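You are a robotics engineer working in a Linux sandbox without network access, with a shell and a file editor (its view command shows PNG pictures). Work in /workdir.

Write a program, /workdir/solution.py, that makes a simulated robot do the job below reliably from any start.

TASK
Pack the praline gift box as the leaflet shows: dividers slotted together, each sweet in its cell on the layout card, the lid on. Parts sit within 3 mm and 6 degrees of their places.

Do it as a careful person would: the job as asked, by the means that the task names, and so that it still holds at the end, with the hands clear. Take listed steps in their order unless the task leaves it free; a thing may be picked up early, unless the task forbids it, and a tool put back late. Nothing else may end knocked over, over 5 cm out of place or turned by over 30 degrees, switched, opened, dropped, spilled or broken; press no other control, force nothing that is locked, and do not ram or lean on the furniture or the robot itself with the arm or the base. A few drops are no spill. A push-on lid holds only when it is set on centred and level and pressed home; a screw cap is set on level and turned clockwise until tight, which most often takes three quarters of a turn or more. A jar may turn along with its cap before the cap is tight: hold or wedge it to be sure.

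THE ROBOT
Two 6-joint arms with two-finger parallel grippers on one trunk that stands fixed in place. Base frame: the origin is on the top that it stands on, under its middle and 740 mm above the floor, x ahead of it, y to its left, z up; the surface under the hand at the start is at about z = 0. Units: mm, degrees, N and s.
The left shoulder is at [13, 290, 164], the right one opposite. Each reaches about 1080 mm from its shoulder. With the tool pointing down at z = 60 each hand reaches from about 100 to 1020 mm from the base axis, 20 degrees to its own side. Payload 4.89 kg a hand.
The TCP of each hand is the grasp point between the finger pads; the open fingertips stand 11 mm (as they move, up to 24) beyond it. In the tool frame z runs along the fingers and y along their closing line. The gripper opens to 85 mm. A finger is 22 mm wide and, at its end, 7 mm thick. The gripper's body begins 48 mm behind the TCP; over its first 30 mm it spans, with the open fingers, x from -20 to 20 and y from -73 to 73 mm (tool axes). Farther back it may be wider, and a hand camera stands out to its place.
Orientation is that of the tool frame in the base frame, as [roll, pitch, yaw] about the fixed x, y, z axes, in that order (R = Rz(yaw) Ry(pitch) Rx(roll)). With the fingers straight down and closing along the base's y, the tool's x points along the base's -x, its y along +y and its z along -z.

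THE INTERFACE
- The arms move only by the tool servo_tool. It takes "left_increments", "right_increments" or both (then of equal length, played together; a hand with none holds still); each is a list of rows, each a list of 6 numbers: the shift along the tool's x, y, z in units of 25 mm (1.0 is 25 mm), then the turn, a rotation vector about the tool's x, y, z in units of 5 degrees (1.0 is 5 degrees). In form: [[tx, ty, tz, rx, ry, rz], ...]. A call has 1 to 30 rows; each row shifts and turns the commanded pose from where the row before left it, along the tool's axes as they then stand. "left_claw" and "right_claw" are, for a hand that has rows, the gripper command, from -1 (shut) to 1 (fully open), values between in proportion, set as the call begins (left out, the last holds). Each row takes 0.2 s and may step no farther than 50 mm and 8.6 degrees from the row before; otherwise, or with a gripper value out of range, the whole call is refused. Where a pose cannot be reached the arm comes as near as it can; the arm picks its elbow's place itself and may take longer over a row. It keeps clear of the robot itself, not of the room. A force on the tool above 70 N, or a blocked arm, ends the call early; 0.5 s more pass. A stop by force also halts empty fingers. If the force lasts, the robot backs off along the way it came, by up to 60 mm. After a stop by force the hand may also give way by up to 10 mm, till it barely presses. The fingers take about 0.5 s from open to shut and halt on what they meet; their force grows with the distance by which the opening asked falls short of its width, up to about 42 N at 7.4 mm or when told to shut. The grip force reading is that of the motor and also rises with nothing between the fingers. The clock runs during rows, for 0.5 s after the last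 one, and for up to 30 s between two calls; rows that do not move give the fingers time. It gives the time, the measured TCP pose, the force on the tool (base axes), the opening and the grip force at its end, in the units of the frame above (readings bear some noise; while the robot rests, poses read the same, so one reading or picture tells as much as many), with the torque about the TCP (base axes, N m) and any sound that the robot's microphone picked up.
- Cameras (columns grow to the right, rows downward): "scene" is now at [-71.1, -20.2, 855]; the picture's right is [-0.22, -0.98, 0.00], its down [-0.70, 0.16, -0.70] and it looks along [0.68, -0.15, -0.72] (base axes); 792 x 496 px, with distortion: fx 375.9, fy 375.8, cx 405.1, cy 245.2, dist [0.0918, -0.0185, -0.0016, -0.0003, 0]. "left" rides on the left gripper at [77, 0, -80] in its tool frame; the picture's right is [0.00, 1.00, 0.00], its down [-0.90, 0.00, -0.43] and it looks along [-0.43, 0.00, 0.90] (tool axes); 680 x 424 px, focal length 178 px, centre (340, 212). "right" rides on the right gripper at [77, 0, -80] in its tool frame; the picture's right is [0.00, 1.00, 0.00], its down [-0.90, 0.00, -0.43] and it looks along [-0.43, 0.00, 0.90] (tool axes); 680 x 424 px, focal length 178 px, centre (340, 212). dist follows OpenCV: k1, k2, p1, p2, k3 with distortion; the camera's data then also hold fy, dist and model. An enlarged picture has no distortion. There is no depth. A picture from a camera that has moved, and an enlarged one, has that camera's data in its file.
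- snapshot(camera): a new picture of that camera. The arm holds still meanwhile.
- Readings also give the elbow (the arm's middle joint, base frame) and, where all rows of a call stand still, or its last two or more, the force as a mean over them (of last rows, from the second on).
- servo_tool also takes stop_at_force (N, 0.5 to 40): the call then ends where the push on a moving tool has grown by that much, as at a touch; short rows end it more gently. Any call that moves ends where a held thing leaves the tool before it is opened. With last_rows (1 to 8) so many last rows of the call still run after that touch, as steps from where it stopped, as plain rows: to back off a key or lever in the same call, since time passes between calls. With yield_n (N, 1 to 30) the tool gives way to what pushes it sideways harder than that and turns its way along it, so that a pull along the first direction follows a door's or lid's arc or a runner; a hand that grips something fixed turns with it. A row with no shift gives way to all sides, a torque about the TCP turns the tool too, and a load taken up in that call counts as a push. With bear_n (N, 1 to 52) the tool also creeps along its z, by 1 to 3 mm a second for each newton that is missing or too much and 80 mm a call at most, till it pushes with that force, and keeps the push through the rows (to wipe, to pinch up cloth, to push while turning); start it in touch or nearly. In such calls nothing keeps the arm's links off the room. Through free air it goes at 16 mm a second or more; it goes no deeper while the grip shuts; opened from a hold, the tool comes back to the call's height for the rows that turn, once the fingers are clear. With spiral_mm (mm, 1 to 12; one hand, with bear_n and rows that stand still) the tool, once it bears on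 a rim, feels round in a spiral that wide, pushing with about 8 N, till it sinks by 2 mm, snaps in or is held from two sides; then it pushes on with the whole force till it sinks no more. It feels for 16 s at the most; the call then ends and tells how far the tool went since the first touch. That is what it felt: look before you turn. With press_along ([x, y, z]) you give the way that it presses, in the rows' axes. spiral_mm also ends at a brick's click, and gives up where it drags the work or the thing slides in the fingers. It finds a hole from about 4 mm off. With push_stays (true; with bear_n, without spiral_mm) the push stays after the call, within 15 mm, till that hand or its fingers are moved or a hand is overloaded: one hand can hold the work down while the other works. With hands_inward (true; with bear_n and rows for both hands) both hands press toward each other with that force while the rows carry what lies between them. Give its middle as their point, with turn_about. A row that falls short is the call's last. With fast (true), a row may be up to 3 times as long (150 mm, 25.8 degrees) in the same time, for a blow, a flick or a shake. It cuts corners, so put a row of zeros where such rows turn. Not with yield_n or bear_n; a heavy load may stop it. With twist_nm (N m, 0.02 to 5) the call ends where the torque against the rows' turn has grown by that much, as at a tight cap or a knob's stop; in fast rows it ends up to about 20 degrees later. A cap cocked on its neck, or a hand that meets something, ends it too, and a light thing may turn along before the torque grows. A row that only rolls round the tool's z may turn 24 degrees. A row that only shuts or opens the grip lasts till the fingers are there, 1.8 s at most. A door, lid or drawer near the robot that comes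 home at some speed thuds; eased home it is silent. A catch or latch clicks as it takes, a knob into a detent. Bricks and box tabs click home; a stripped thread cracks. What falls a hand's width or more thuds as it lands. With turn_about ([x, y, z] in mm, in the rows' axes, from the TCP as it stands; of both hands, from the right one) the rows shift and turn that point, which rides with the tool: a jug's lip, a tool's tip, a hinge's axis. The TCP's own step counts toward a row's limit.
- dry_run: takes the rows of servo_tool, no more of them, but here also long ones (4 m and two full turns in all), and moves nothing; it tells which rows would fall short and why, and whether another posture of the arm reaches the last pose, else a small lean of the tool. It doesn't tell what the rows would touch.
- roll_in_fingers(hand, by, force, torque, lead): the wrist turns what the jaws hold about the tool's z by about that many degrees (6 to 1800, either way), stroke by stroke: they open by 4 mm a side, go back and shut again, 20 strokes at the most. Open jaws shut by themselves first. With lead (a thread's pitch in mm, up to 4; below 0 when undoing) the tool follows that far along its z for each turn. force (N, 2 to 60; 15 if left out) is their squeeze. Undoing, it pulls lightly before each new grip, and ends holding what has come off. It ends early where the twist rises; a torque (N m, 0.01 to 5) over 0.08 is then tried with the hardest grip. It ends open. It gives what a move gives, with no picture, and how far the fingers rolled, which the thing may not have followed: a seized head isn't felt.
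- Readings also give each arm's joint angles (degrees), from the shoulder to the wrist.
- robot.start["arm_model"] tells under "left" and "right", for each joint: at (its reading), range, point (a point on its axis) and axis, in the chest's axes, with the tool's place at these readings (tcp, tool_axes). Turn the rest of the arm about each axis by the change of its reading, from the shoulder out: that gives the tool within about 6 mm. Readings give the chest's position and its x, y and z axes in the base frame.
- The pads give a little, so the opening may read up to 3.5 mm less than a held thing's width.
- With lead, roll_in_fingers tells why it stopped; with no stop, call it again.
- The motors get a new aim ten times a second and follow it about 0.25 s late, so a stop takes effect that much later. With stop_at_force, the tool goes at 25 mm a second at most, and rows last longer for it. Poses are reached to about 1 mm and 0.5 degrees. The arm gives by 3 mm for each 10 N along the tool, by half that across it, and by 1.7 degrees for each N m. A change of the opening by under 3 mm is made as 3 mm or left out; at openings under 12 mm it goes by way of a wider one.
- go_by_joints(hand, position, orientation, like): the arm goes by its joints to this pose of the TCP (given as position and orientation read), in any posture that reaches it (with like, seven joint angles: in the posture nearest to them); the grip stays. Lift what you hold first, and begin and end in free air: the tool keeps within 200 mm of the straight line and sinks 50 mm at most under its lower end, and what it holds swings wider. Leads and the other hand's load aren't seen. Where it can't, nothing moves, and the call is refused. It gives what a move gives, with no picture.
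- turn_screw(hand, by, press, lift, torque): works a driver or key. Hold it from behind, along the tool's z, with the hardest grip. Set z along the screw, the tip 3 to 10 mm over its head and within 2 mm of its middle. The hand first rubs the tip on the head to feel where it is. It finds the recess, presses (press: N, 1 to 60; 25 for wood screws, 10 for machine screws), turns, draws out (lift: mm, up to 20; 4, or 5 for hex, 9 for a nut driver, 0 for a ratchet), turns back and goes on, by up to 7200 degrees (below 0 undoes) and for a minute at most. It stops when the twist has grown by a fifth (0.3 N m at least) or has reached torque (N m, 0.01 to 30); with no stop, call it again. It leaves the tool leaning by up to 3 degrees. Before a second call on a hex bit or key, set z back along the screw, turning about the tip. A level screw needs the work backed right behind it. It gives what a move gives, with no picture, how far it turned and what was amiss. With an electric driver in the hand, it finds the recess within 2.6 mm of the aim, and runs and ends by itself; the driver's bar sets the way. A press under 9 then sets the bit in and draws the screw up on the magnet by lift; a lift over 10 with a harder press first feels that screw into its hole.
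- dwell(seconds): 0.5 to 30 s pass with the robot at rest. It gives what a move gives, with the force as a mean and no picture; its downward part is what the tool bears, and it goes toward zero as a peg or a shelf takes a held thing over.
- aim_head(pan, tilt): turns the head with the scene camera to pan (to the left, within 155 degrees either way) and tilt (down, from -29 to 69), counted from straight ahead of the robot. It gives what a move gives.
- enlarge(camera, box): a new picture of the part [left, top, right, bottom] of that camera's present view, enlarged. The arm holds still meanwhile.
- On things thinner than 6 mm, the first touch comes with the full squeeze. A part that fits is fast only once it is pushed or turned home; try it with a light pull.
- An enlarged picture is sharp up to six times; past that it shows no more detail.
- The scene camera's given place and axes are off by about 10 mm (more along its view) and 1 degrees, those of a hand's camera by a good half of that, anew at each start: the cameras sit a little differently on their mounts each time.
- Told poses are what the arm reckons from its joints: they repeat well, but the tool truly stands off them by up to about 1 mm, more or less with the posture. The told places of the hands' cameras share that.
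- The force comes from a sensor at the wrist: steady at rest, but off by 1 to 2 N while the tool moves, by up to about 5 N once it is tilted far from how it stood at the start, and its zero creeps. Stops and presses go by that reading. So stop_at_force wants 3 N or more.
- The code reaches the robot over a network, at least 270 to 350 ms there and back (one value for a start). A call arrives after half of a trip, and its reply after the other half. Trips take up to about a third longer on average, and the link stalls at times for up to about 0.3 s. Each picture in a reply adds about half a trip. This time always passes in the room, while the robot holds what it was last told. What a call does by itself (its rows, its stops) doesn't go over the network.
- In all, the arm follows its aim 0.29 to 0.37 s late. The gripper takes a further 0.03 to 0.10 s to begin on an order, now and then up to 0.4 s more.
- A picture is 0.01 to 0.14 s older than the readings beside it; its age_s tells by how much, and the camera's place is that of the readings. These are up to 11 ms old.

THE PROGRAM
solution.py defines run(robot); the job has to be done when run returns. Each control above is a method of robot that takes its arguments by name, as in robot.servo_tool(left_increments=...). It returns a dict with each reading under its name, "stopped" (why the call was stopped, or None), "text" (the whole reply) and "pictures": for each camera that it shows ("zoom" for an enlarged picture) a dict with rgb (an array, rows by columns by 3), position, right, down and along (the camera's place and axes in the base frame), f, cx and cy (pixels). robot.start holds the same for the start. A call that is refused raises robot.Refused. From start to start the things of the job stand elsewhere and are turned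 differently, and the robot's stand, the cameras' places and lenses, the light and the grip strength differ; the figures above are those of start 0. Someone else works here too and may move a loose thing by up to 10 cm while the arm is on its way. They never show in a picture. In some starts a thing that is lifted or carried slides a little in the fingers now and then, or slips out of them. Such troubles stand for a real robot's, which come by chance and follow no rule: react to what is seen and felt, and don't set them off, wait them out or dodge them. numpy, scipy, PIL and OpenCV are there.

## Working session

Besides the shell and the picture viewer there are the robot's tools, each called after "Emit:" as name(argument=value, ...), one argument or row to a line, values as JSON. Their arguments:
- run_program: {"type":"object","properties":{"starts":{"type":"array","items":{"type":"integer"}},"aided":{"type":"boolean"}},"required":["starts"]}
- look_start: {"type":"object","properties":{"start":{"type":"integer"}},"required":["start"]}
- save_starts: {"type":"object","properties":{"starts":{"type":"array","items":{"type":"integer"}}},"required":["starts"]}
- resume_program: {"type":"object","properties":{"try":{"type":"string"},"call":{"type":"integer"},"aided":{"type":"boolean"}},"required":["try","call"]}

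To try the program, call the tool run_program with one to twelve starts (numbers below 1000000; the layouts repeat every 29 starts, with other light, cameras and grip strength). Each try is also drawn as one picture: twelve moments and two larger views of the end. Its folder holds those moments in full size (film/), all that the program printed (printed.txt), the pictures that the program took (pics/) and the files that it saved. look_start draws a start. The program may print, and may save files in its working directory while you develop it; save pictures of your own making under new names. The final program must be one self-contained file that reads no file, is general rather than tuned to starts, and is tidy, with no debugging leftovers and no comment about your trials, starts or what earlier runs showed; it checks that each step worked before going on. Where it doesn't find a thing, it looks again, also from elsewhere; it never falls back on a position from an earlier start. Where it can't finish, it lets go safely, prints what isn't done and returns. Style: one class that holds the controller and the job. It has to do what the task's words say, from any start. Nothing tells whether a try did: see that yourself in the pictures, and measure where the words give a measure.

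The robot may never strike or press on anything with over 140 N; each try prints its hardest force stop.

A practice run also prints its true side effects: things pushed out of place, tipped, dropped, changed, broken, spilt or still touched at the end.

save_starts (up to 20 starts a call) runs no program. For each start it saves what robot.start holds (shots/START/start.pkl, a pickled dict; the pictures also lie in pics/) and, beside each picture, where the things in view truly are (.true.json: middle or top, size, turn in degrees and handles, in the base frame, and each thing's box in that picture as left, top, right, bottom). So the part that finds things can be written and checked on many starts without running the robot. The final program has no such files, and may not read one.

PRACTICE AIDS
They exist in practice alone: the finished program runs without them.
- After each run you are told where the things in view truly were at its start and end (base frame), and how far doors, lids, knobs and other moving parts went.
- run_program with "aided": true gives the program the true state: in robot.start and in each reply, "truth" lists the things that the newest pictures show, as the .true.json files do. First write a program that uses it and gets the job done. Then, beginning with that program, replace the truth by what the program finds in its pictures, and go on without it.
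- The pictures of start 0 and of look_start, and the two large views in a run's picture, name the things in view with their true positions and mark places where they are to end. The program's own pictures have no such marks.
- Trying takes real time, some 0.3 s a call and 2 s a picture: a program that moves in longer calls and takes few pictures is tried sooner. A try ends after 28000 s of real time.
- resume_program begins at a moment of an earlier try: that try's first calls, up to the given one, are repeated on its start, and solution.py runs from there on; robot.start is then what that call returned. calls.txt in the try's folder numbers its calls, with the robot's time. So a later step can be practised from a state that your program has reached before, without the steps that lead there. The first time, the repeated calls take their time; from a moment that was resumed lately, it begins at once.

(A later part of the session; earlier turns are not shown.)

```bash
cd /workdir; mkdir -p dev; cat > dev/truth.py <<'E'
import json, pickle, numpy as np
def truth(i):
    T={}
    for cam in ['scene','left','right']:
        for t in json.load(open(f'/workdir/shots/{i}/pics/000_{cam}.true.json'))['things']:
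            T[(t['name'],tuple(t['centre']))]=t
    return [T[k] for k in sorted(T)]
def start(i):
    return pickle.load(open(f'/workdir/shots/{i}/start.pkl','rb'))
E
cd dev; python3 -c "
from truth import *
for i in range(29):
    T=truth(i)
    g=lambda n:[ (int(t['centre'][0]),int(t['centre'][1]),int(t['yaw'])) for t in T if t['name']==n]
    print(i,len(T),'box',g('gift box'),'lid',g('ribboned lid'),'card',g('layout card'),'leaf',g('praline leaflet'),'long',g('long divider')[:1],'bar',g('marzipan bar'))
print(set((t['name'],tuple(t['size'])) for i in range(29) for t in truth(i)))
"
python3 -c "
from PIL import Image
for k in range(0,29,6):
    W=Image.new('RGB',(792*2,496*3))
    for j in range(6):
        if k+j<29: W.paste(Image.open(f'/workdir/shots/{k+j}/pics/000_scene.png'),((j%2)*792,(j//2)*496))
    W.save(f'/workdir/dev/m{k}.png')
"
```

```text
0 15 box [(755, -205, 90)] lid [(762, -580, 97)] card [(556, -572, 67)] leaf [(513, -65, 89)] long [(684, -415, 90)] bar [(806, 41, 91)]
1 15 box [(761, -202, 85)] lid [(790, -634, 85)] card [(482, -425, 70)] leaf [(530, -67, 91)] long [(684, -415, 90)] bar [(796, 15, 98)]
2 15 box [(765, -201, 91)] lid [(743, -599, 81)] card [(559, -468, 103)] leaf [(490, -60, 93)] long [(684, -415, 90)] bar [(809, 23, 93)]
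3 15 box [(363, 52, -88)] lid [(299, 455, -115)] card [(520, 438, -98)] leaf [(605, -25, -95)] long [(372, 265, -90)] bar [(300, -167, -93)]
4 15 box [(748, -204, 100)] lid [(758, -618, 71)] card [(471, -503, 80)] leaf [(514, -52, 89)] long [(684, -415, 90)] bar [(816, 18, 83)]
5 15 box [(357, 86, -84)] lid [(282, 506, -76)] card [(605, 427, -106)] leaf [(615, 17, -90)] long [(372, 315, -90)] bar [(277, -149, -90)]
6 15 box [(732, 390, 135)] lid [(1010, 85, 162)] card [(782, 27, 140)] leaf [(476, 327, 129)] long [(848, 190, 135)] bar [(614, 578, 132)]
7 15 box [(752, -207, 90)] lid [(690, -640, 58)] card [(480, -439, 94)] leaf [(510, -65, 81)] long [(684, -415, 90)] bar [(802, 17, 86)]
8 15 box [(759, -203, 86)] lid [(836, -619, 96)] card [(488, -534, 70)] leaf [(504, -55, 97)] long [(684, -415, 90)] bar [(793, 36, 92)]
9 15 box [(743, 387, 142)] lid [(1086, 149, 118)] card [(795, -9, 155)] leaf [(460, 351, 137)] long [(848, 190, 135)] bar [(616, 585, 135)]
10 15 box [(363, 112, -91)] lid [(266, 503, -83)] card [(574, 310, -73)] leaf [(619, -68, -89)] long [(372, 315, -90)] bar [(288, -120, -96)]
11 15 box [(756, -188, 92)] lid [(734, -640, 94)] card [(549, -571, 85)] leaf [(507, -68, 87)] long [(684, -415, 90)] bar [(802, 34, 96)]
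12 15 box [(747, -217, 86)] lid [(778, -571, 90)] card [(575, -564, 86)] leaf [(508, -57, 94)] long [(684, -415, 90)] bar [(815, 17, 92)]
13 15 box [(761, -198, 95)] lid [(758, -611, 102)] card [(475, -508, 105)] leaf [(488, -64, 89)] long [(684, -415, 90)] bar [(807, 37, 89)]
14 14 box [(735, 406, 129)] lid [(1028, 50, 125)] card [] leaf [(473, 344, 132)] long [(848, 190, 135)] bar [(628, 588, 131)]
15 15 box [(746, -214, 95)] lid [(817, -589, 114)] card [(511, -495, 107)] leaf [(514, -77, 84)] long [(684, -415, 90)] bar [(811, 31, 93)]
16 15 box [(753, 374, 131)] lid [(1072, 183, 118)] card [(785, 43, 128)] leaf [(459, 324, 129)] long [(848, 190, 135)] bar [(634, 585, 141)]
17 15 box [(738, 392, 133)] lid [(1024, 70, 171)] card [(759, -13, 128)] leaf [(442, 358, 134)] long [(848, 190, 135)] bar [(622, 591, 135)]
18 14 box [(744, 400, 141)] lid [(1048, 141, 133)] card [] leaf [(441, 367, 135)] long [(848, 190, 135)] bar [(613, 597, 132)]
19 15 box [(741, 401, 135)] lid [(1043, 105, 111)] card [(657, 91, 134)] leaf [(442, 361, 132)] long [(848, 190, 135)] bar [(622, 584, 139)]
20 15 box [(752, 375, 142)] lid [(1074, 209, 146)] card [(802, -34, 105)] leaf [(436, 357, 128)] long [(848, 190, 135)] bar [(631, 583, 142)]
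21 15 box [(748, -205, 84)] lid [(755, -639, 105)] card [(566, -472, 83)] leaf [(519, -71, 89)] long [(684, -415, 90)] bar [(806, 34, 79)]
22 15 box [(743, 389, 144)] lid [(1037, 122, 119)] card [(814, 33, 150)] leaf [(440, 376, 134)] long [(848, 190, 135)] bar [(618, 605, 128)]
23 15 box [(757, -198, 92)] lid [(731, -564, 93)] card [(512, -459, 124)] leaf [(525, -64, 92)] long [(684, -415, 90)] bar [(797, 31, 85)]
24 15 box [(348, 95, -88)] lid [(425, 533, -83)] card [(560, 312, -89)] leaf [(616, -42, -93)] long [(372, 315, -90)] bar [(290, -142, -86)]
25 15 box [(763, 387, 138)] lid [(1077, 197, 119)] card [(800, -17, 169)] leaf [(419, 373, 135)] long [(848, 190, 135)] bar [(624, 597, 143)]
26 16 box [(356, 102, -90)] lid [(483, 498, -84)] card [(648, 371, -93)] leaf [(621, -26, -90)] long [(372, 315, -90)] bar [(278, -125, -90)]
27 15 box [(740, 373, 132)] lid [(1007, 52, 172)] card [(781, -34, 125)] leaf [(469, 347, 137)] long [(848, 190, 135)] bar [(619, 610, 132)]
28 15 box [(758, 382, 135)] lid [(1054, 140, 165)] card [(817, -2, 159)] leaf [(455, 344, 138)] long [(848, 190, 135)] bar [(621, 574, 129)]
{('long divider', (123.0, 2.0, 20.0)), ('gift box', (138.0, 132.0, 18.0)), ('marzipan bar', (100.0, 20.0, 24.0)), ('raspberry praline', (27.0, 27.0, 25.0)), ('short divider', (90.0, 2.0, 20.0)), ('dark praline', (27.0, 27.0, 25.0)), ('pistachio praline', (27.0, 27.0, 24.0)), ('stamp leaflet', (420.0, 193.0, 265.0)), ('praline leaflet', (420.0, 193.0, 265.0)), ('blueberry praline', (27.0, 27.0, 24.0)), ('layout card', (220.0, 133.0, 179.0)), ('ribboned lid', (137.0, 131.0, 51.0)), ('white praline', (23.0, 23.0, 24.0)), ('foiled praline', (27.0, 27.0, 25.0))}
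```

View /workdir/dev/m0.png

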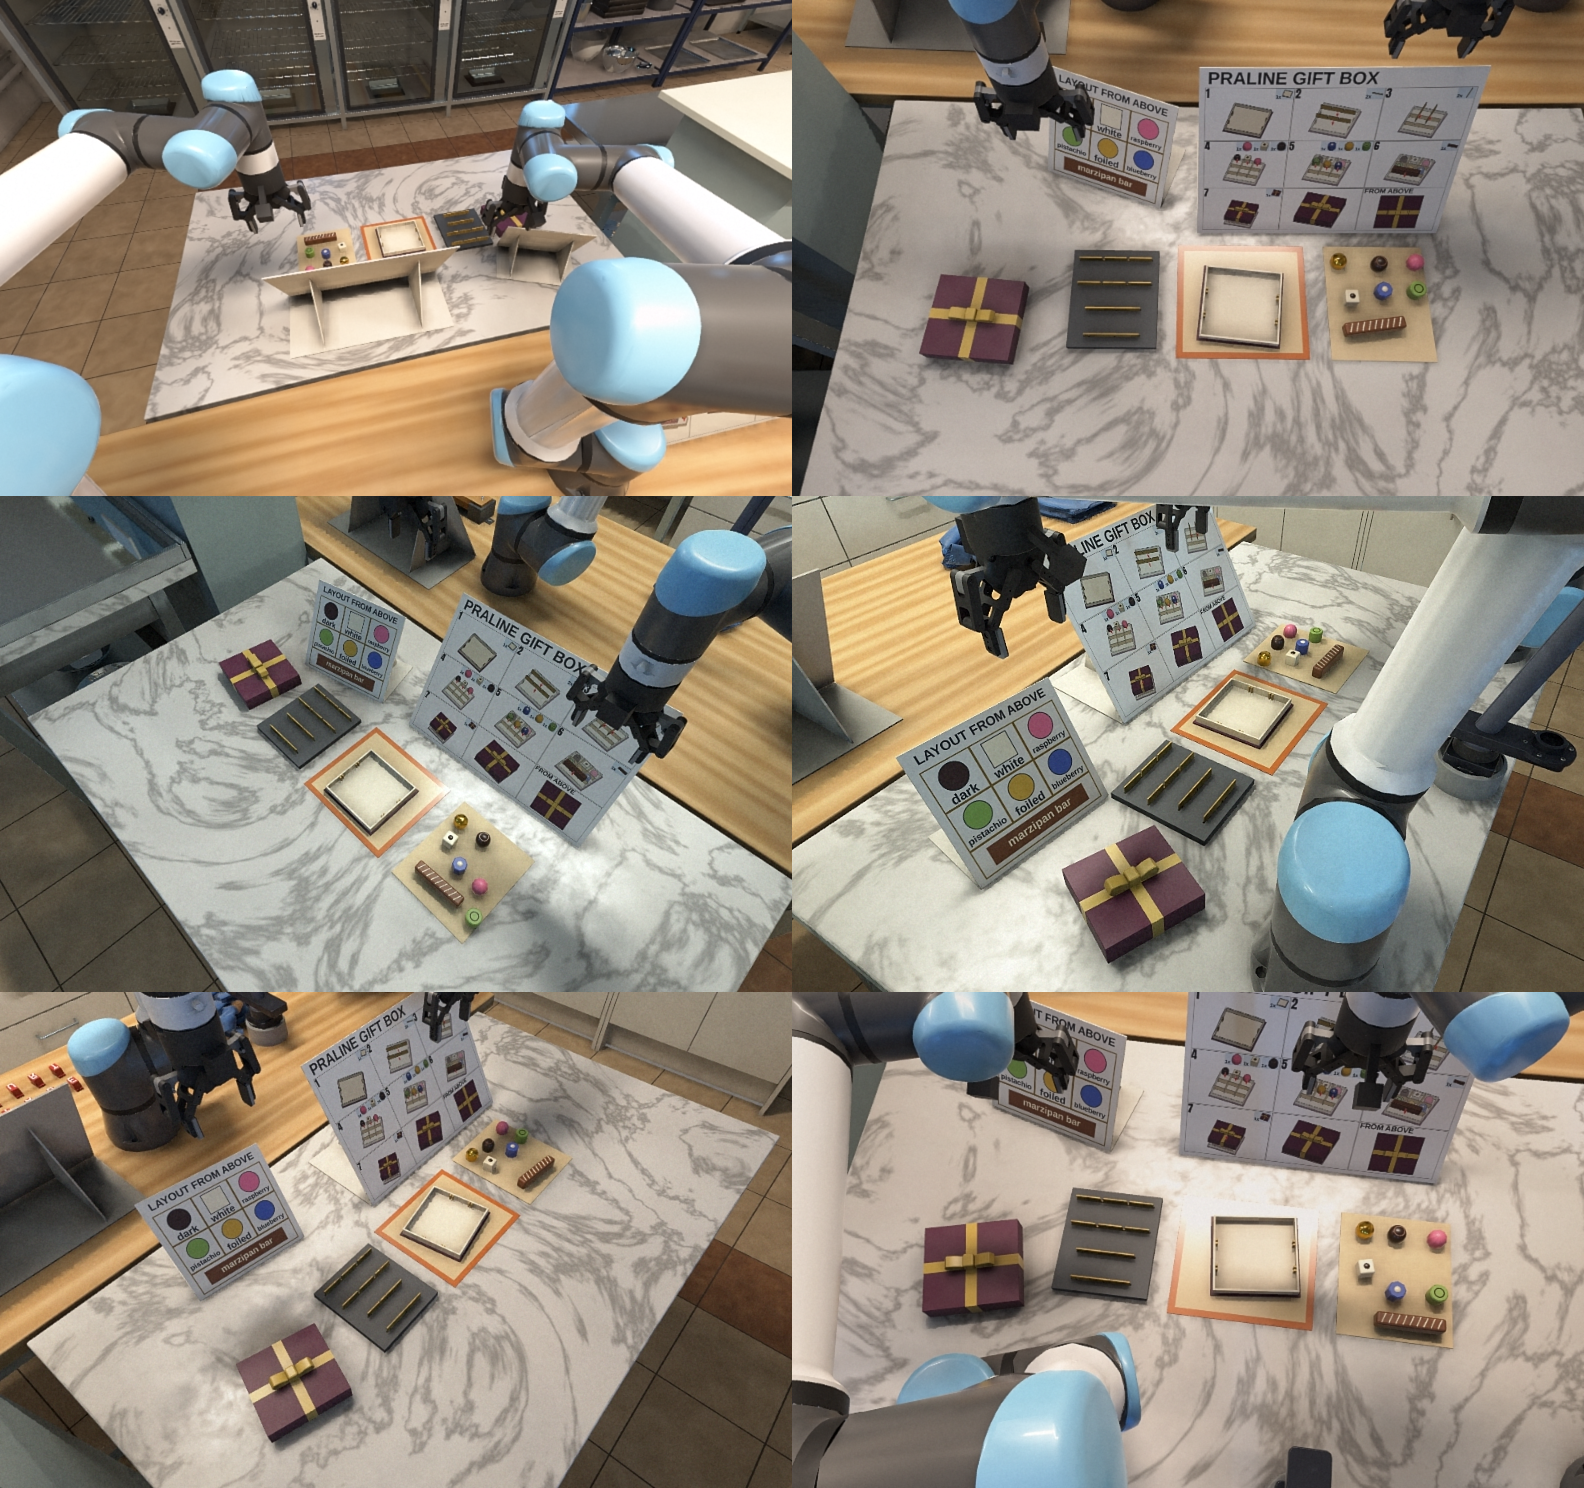

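View /workdir/dev/m6.png

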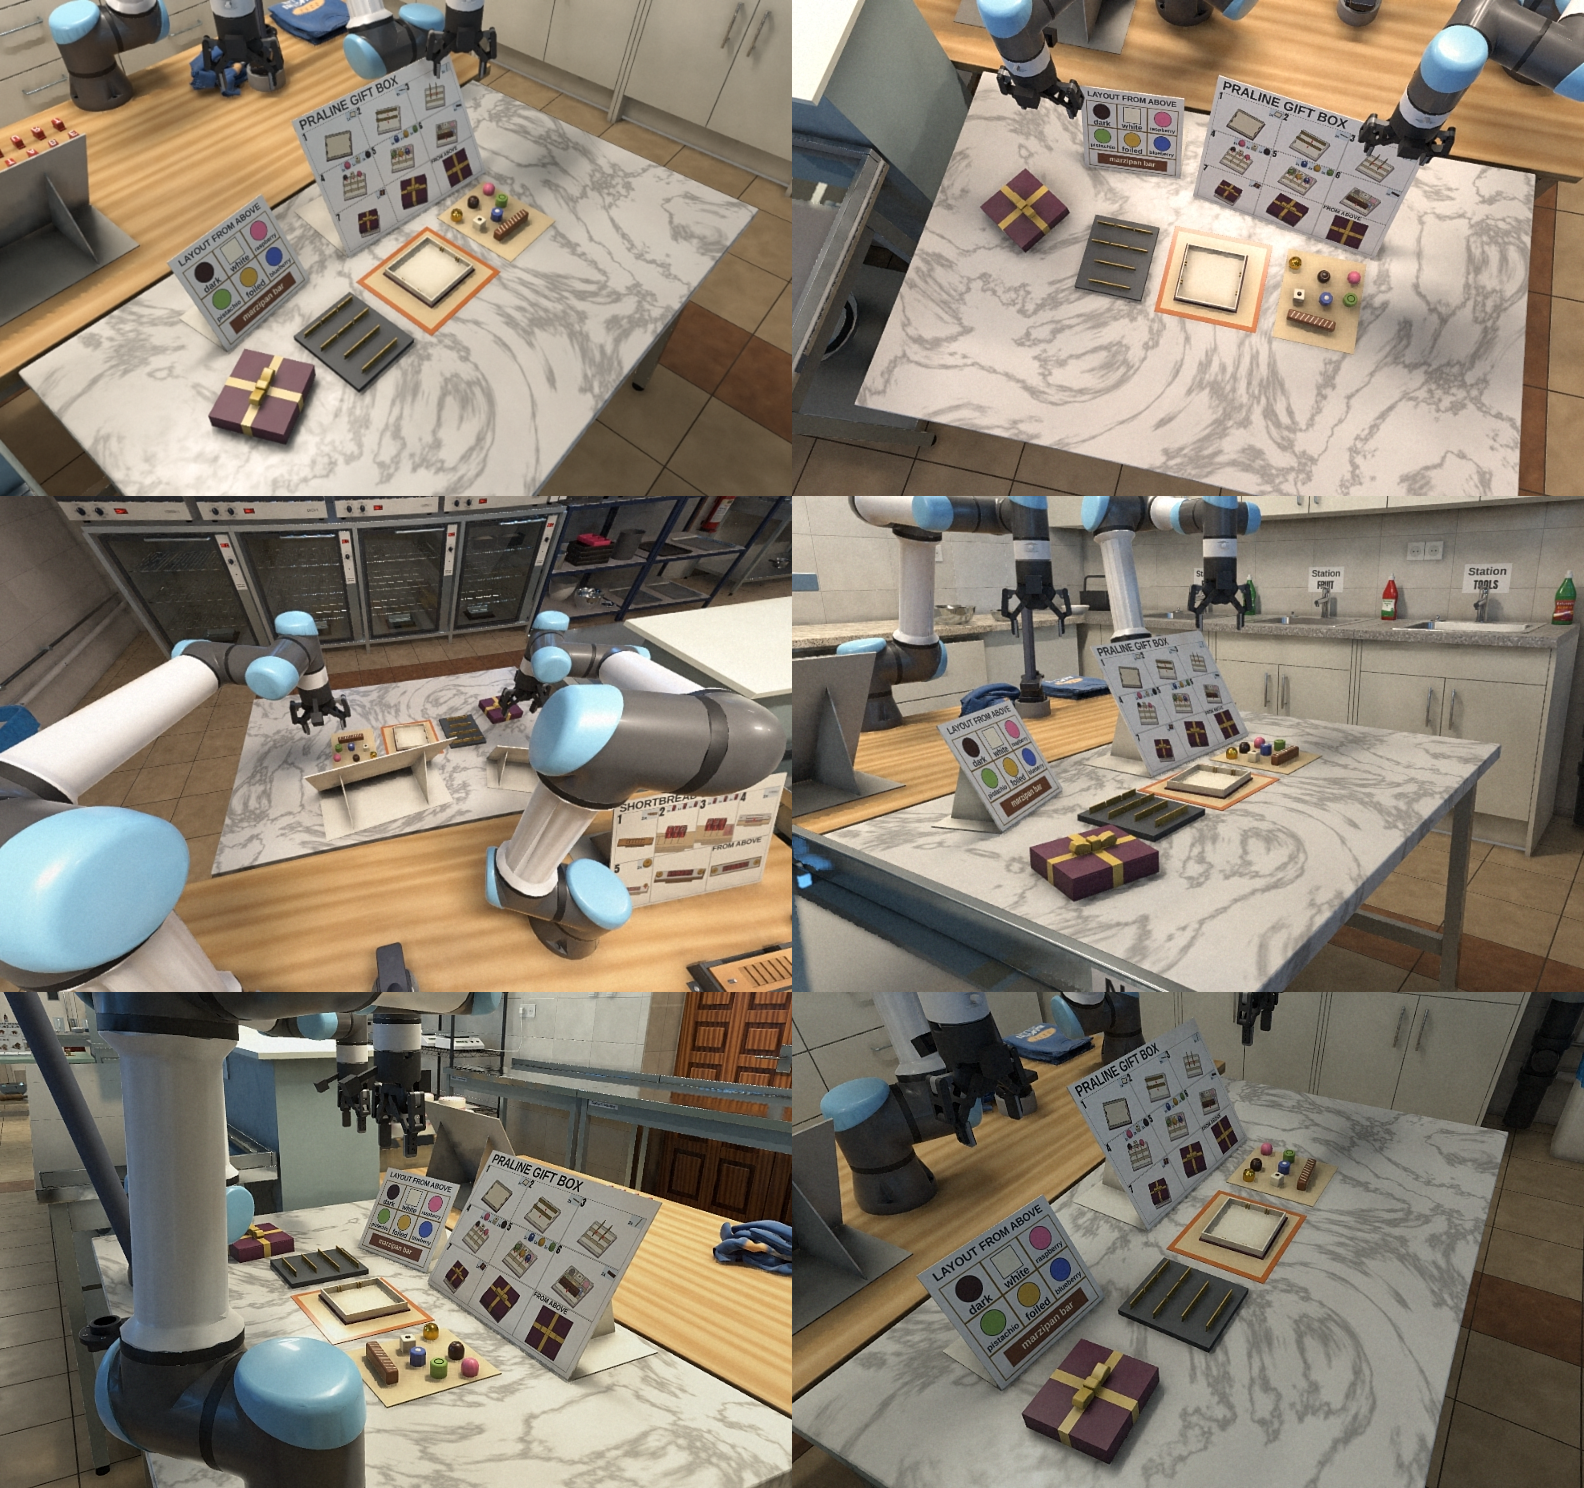

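```bash
cd /workdir; python3 -c "
from PIL import Image
W=Image.new('RGB',(528*3,331*6))
for j,i in enumerate(range(12,29)):
    W.paste(Image.open(f'/workdir/shots/{i}/pics/000_scene.png').resize((528,331),Image.LANCZOS),((j%3)*528,(j//3)*331))
W.save('/workdir/dev/m12.png')
"
cat > solution.py <<'E'
def run(robot):
    for box in ([400,60,700,240],[405,85,505,147],[500,85,600,147],[595,85,695,147],[405,137,505,199],[495,137,595,199],[590,137,690,199],[405,180,505,242],[490,180,590,242],[580,180,680,242],
                [380,250,530,350],[405,258,505,320],[405,300,505,362],[265,245,385,355],[275,245,370,304],[275,295,370,354],[120,265,250,370],[525,245,655,350]):
        r=robot.enlarge(camera='scene',box=box)
        p=r['pictures']
        print(box,{k:(v['rgb'].shape,v['f'],v['cx'],v['cy'],v['position'],v['along']) for k,v in p.items()}, r.get('clock'))
    print(r['text'])
    print(r.keys())
E
```

```text
(no output)
```

View /workdir/dev/m12.png

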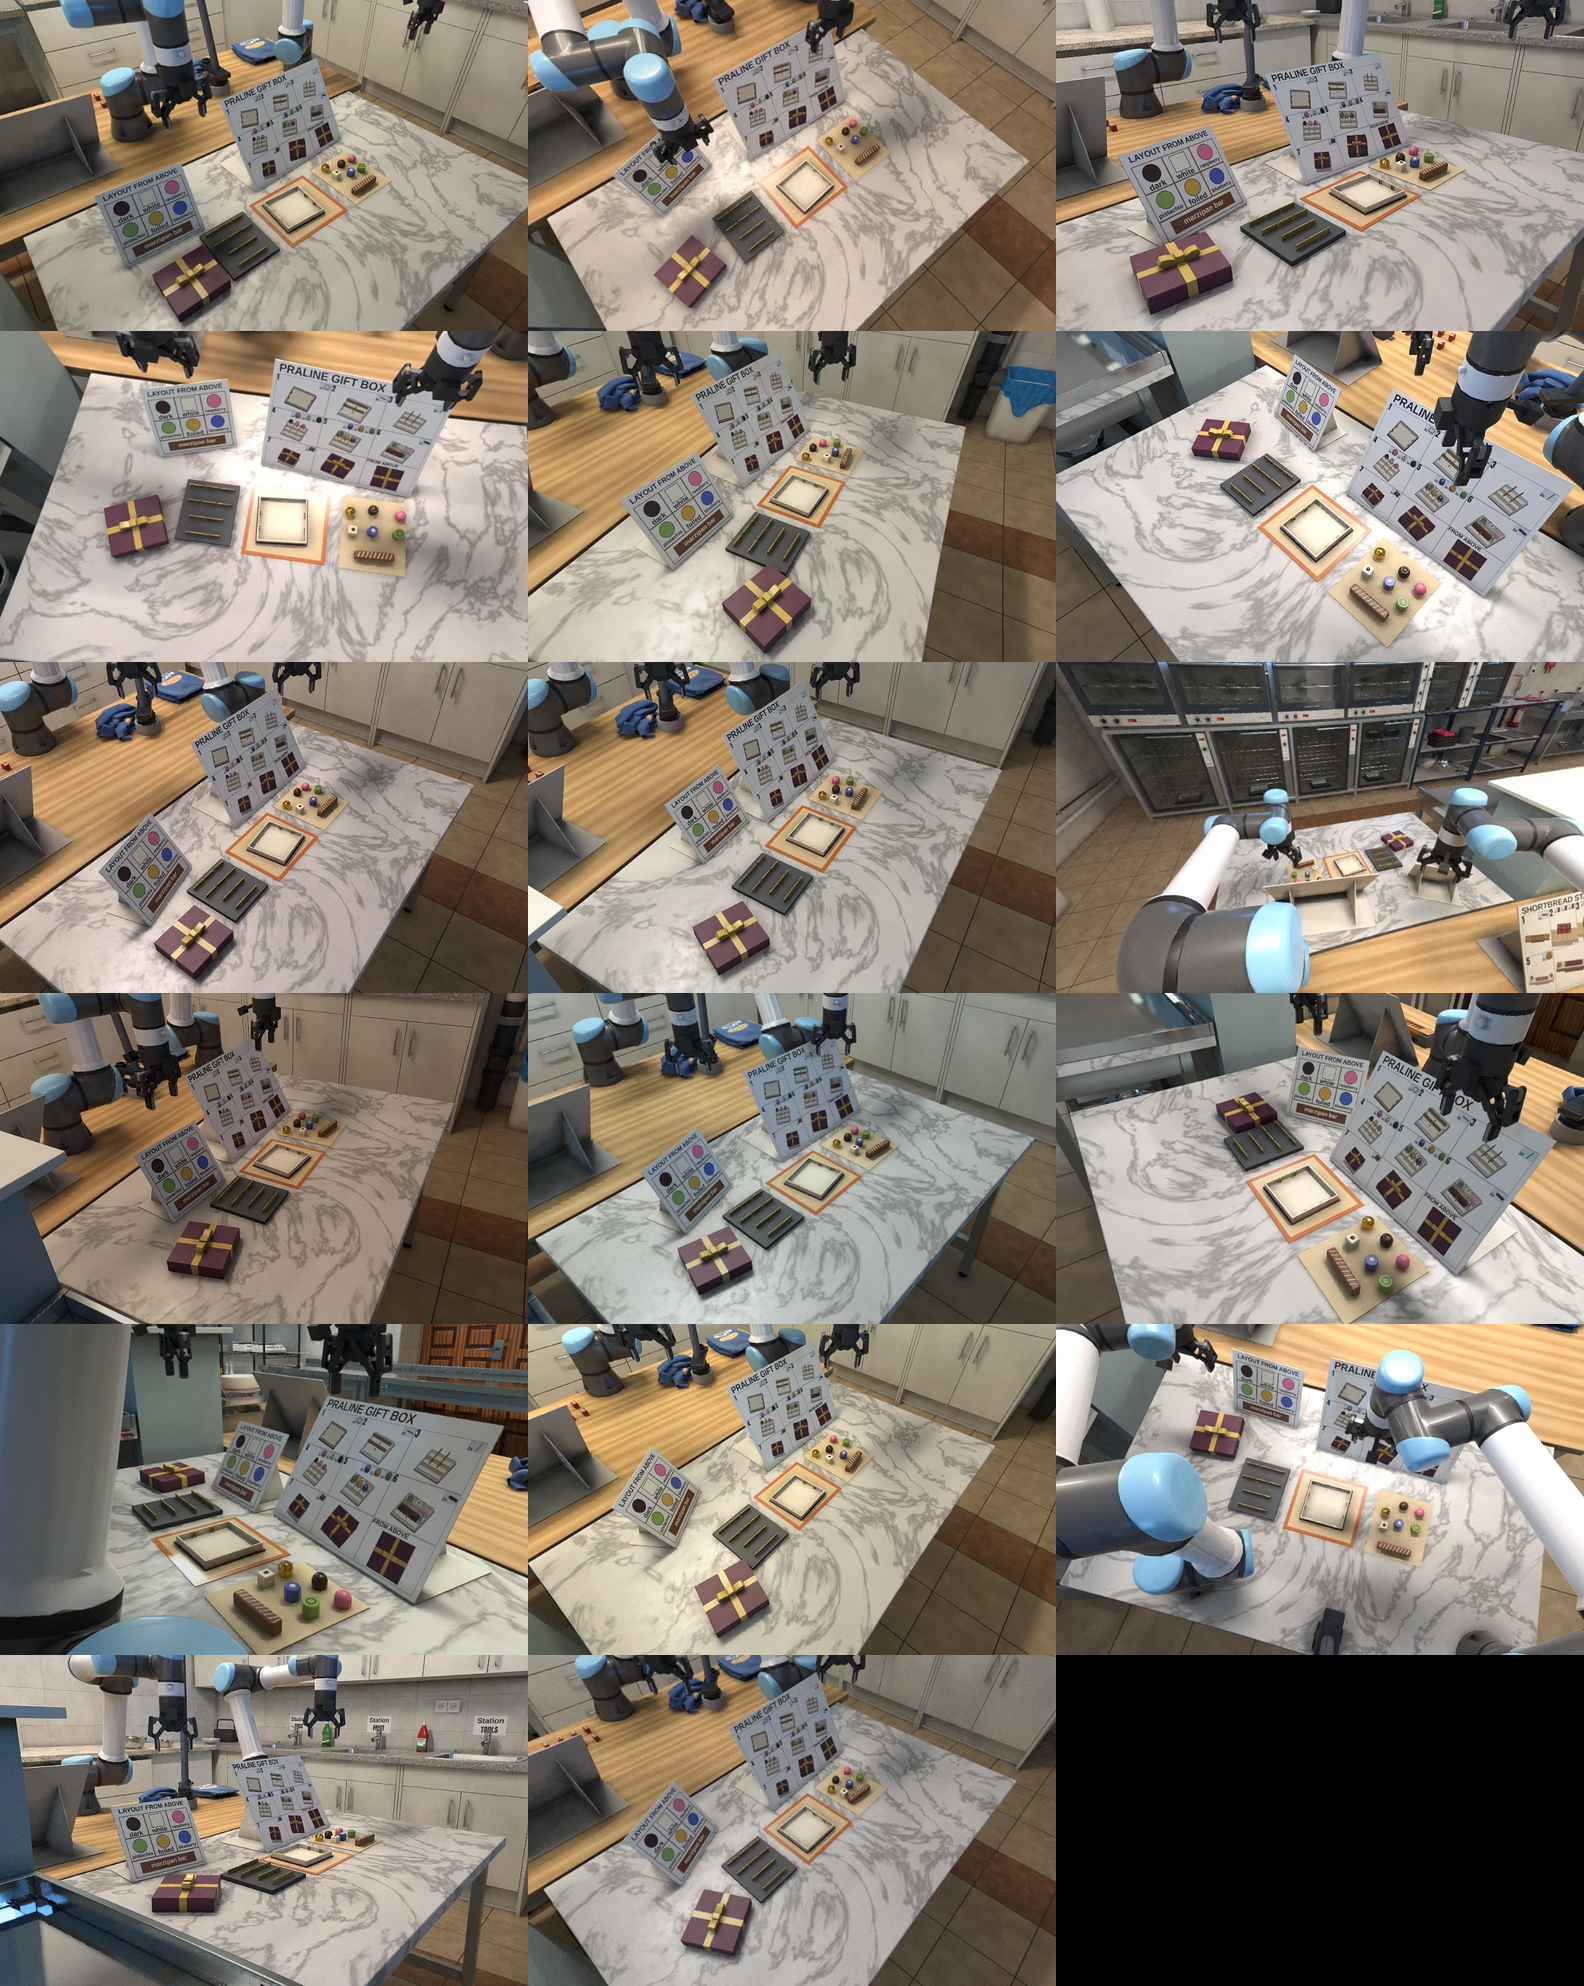

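Emit:
run_program(
  starts=[1],
  aided=true,
)

```text
start 1: the program ran to its end; ended at 9 s after 18 calls; force stops 0; side effects: none; picture: runs/004_start1/film.png
truly, at the start (base frame, mm): gift box middle [761.0, -202.0, 11.0], turned 85.0 degrees; long divider middle [728.0, -415.0, 15.0], turned 90.0 degrees; short divider middle [816.0, -415.0, 15.0], turned 90.0 degrees; long divider middle [684.0, -415.0, 15.0], turned 90.0 degrees; short divider middle [772.0, -415.0, 15.0], turned 90.0 degrees; dark praline middle [686.0, 36.0, 16.0], turned 90.0 degrees; white praline middle [748.0, -18.0, 15.0], turned 90.0 degrees; raspberry praline middle [682.0, 98.0, 16.0], turned 89.0 degrees; pistachio praline middle [733.0, 92.0, 15.0], turned 105.0 degrees; foiled praline middle [681.0, -33.0, 16.0], turned 72.0 degrees; blueberry praline middle [735.0, 37.0, 15.0], turned 93.0 degrees; marzipan bar middle [796.0, 15.0, 15.0], turned 98.0 degrees; ribboned lid middle [790.0, -634.0, 26.0], turned 85.0 degrees; layout card middle [482.0, -425.0, 89.0], turned 70.0 degrees; praline leaflet middle [530.0, -67.0, 133.0], turned 91.0 degrees
truly, at the end (base frame, mm): gift box middle [761.0, -202.0, 11.0], turned 85.0 degrees; long divider middle [728.0, -415.0, 15.0], turned 90.0 degrees; short divider middle [816.0, -415.0, 15.0], turned 90.0 degrees; long divider middle [684.0, -415.0, 15.0], turned 90.0 degrees; short divider middle [772.0, -415.0, 15.0], turned 90.0 degrees; dark praline middle [686.0, 36.0, 16.0], turned 90.0 degrees; white praline middle [748.0, -18.0, 15.0], turned 90.0 degrees; raspberry praline middle [682.0, 98.0, 16.0], turned 89.0 degrees; pistachio praline middle [733.0, 92.0, 15.0], turned 105.0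 degrees; foiled praline middle [681.0, -33.0, 16.0], turned 72.0 degrees; blueberry praline middle [735.0, 37.0, 15.0], turned 93.0 degrees; marzipan bar middle [796.0, 15.0, 15.0], turned 98.0 degrees; ribboned lid middle [790.0, -634.0, 26.0], turned 85.0 degrees; layout card middle [482.0, -425.0, 89.0], turned 70.0 degrees; praline leaflet middle [530.0, -67.0, 133.0], turned 91.0 degrees
.6, -286.5, 1006.9]), array([-3.716e-01, -6.000e-04, -9.284e-01]))} None
[595, 85, 695, 147] {'zoom': ((498, 792, 3), 4872.2, -1501.8, 1270.9, array([1058.6, -286.5, 1006.9]), array([-3.716e-01, -6.000e-04, -9.284e-01]))} None
[405, 137, 505, 199] {'zoom': ((498, 792, 3), 4801.3, 0.5, 860.0, array([1058.6, -286.5, 1006.9]), array([-3.716e-01, -6.000e-04, -9.284e-01]))} None
[495, 137, 595, 199] {'zoom': ((498, 792, 3), 4848.0, -717.1, 863.7, array([1058.6, -286.5, 1006.9]), array([-3.716e-01, -6.000e-04, -9.284e-01]))} None
[590, 137, 690, 199] {'zoom': ((498, 792, 3), 4872.2, -1467.6, 861.6, array([1058.6, -286.5, 1006.9]), array([-3.716e-01, -6.000e-04, -9.284e-01]))} None
[405, 180, 505, 242] {'zoom': ((498, 792, 3), 4801.3, 0.5, 520.2, array([1058.6, -286.5, 1006.9]), array([-3.716e-01, -6.000e-04, -9.284e-01]))} None
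[490, 180, 590, 242] {'zoom': ((498, 792, 3), 4848.0, -679.2, 522.2, array([1058.6, -286.5, 1006.9]), array([-3.716e-01, -6.000e-04, -9.284e-01]))} None
[580, 180, 680, 242] {'zoom': ((498, 792, 3), 4891.1, -1399.2, 522.0, array([1058.6, -286.5, 1006.9]), array([-3.716e-01, -6.000e-04, -9.284e-01]))} None
[380, 250, 530, 350] {'zoom': ((498, 792, 3), 3017.7, 148.0, -24.1, array([1058.6, -286.5, 1006.9]), array([-3.716e-01, -6.000e-04, -9.284e-01]))} None
[405, 258, 505, 320] {'zoom': ((498, 792, 3), 4801.3, 0.5, -98.7, array([1058.6, -286.5, 1006.9]), array([-3.716e-01, -6.000e-04, -9.284e-01]))} None
[405, 300, 505, 362] {'zoom': ((498, 792, 3), 4801.3, 0.5, -430.9, array([1058.6, -286.5, 1006.9]), array([-3.716e-01, -6.000e-04, -9.284e-01]))} None
[265, 245, 385, 355] {'zoom': ((498, 792, 3), 2745.0, 757.9, 0.6, array([1058.6, -286.5, 1006.9]), array([-3.716e-01, -6.000e-04, -9.284e-01]))} None
[275, 245, 370, 304] {'zoom': ((498, 792, 3), 5069.6, 1086.3, 3.3, array([1058.6, -286.5, 1006.9]), array([-3.716e-01, -6.000e-04, -9.284e-01]))} None
[275, 295, 370, 354] {'zoom': ((498, 792, 3), 5069.6, 1085.6, -414.5, array([1058.6, -286.5, 1006.9]), array([-3.716e-01, -6.000e-04, -9.284e-01]))} None
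[120, 265, 250, 370] {'zoom': ((498, 792, 3), 2892.6, 1432.8, -94.2, array([1058.6, -286.5, 1006.9]), array([-3.716e-01, -6.000e-04, -9.284e-01]))} None
[525, 245, 655, 350] {'zoom': ((498, 792, 3), 2883.7, -476.1, 0.7, array([1058.6, -286.5, 1006.9]), array([-3.716e-01, -6.000e-04, -9.284e-01]))} None
4.77 times; it has an f, cx and cy of its own
dict_keys(['stopped', 'text', '4.77 times; it has an f, cx and cy of its own', 'truth', 'pictures'])
```

```bash
cd /workdir; ls runs/004_start1 runs/004_start1/pics; cat runs/004_start1/calls.txt | head -5; python3 -c "
from PIL import Image
import glob
f=sorted(glob.glob('runs/004_start1/pics/*zoom*.png'))
W=Image.new('RGB',(528*3,332*3))
for j,p in enumerate(f[1:10]): W.paste(Image.open(p).resize((528,332),Image.LANCZOS),((j%3)*528,(j//3)*332))
W.save('dev/a.png')
W=Image.new('RGB',(792*2,498*4))
for j,p in enumerate(f[10:]): W.paste(Image.open(p),((j%2)*792,(j//2)*498))
W.save('dev/b.png')
"
```

```text
runs/004_start1:
calls.txt
film
film.png
pics
printed.txt
solution.py

runs/004_start1/pics:
000_left.json
000_left.png
000_right.json
000_right.png
000_scene.json
000_scene.png
001_zoom.json
001_zoom.png
002_zoom.json
002_zoom.png
003_zoom.json
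003_zoom.png
004_zoom.json
004_zoom.png
005_zoom.json
005_zoom.png
006_zoom.json
006_zoom.png
007_zoom.json
007_zoom.png
008_zoom.json
008_zoom.png
009_zoom.json
009_zoom.png
010_zoom.json
010_zoom.png
011_zoom.json
011_zoom.png
013_zoom.json
013_zoom.png
014_zoom.json
014_zoom.png
015_zoom.json
015_zoom.png
016_zoom.json
016_zoom.png
017_zoom.json
017_zoom.png
018_zoom.json
018_zoom.png
019_zoom.json
019_zoom.png
1 0.2 s enlarge
2 0.7 s enlarge
3 1.2 s enlarge
4 1.8 s enlarge
5 2.3 s enlarge
```

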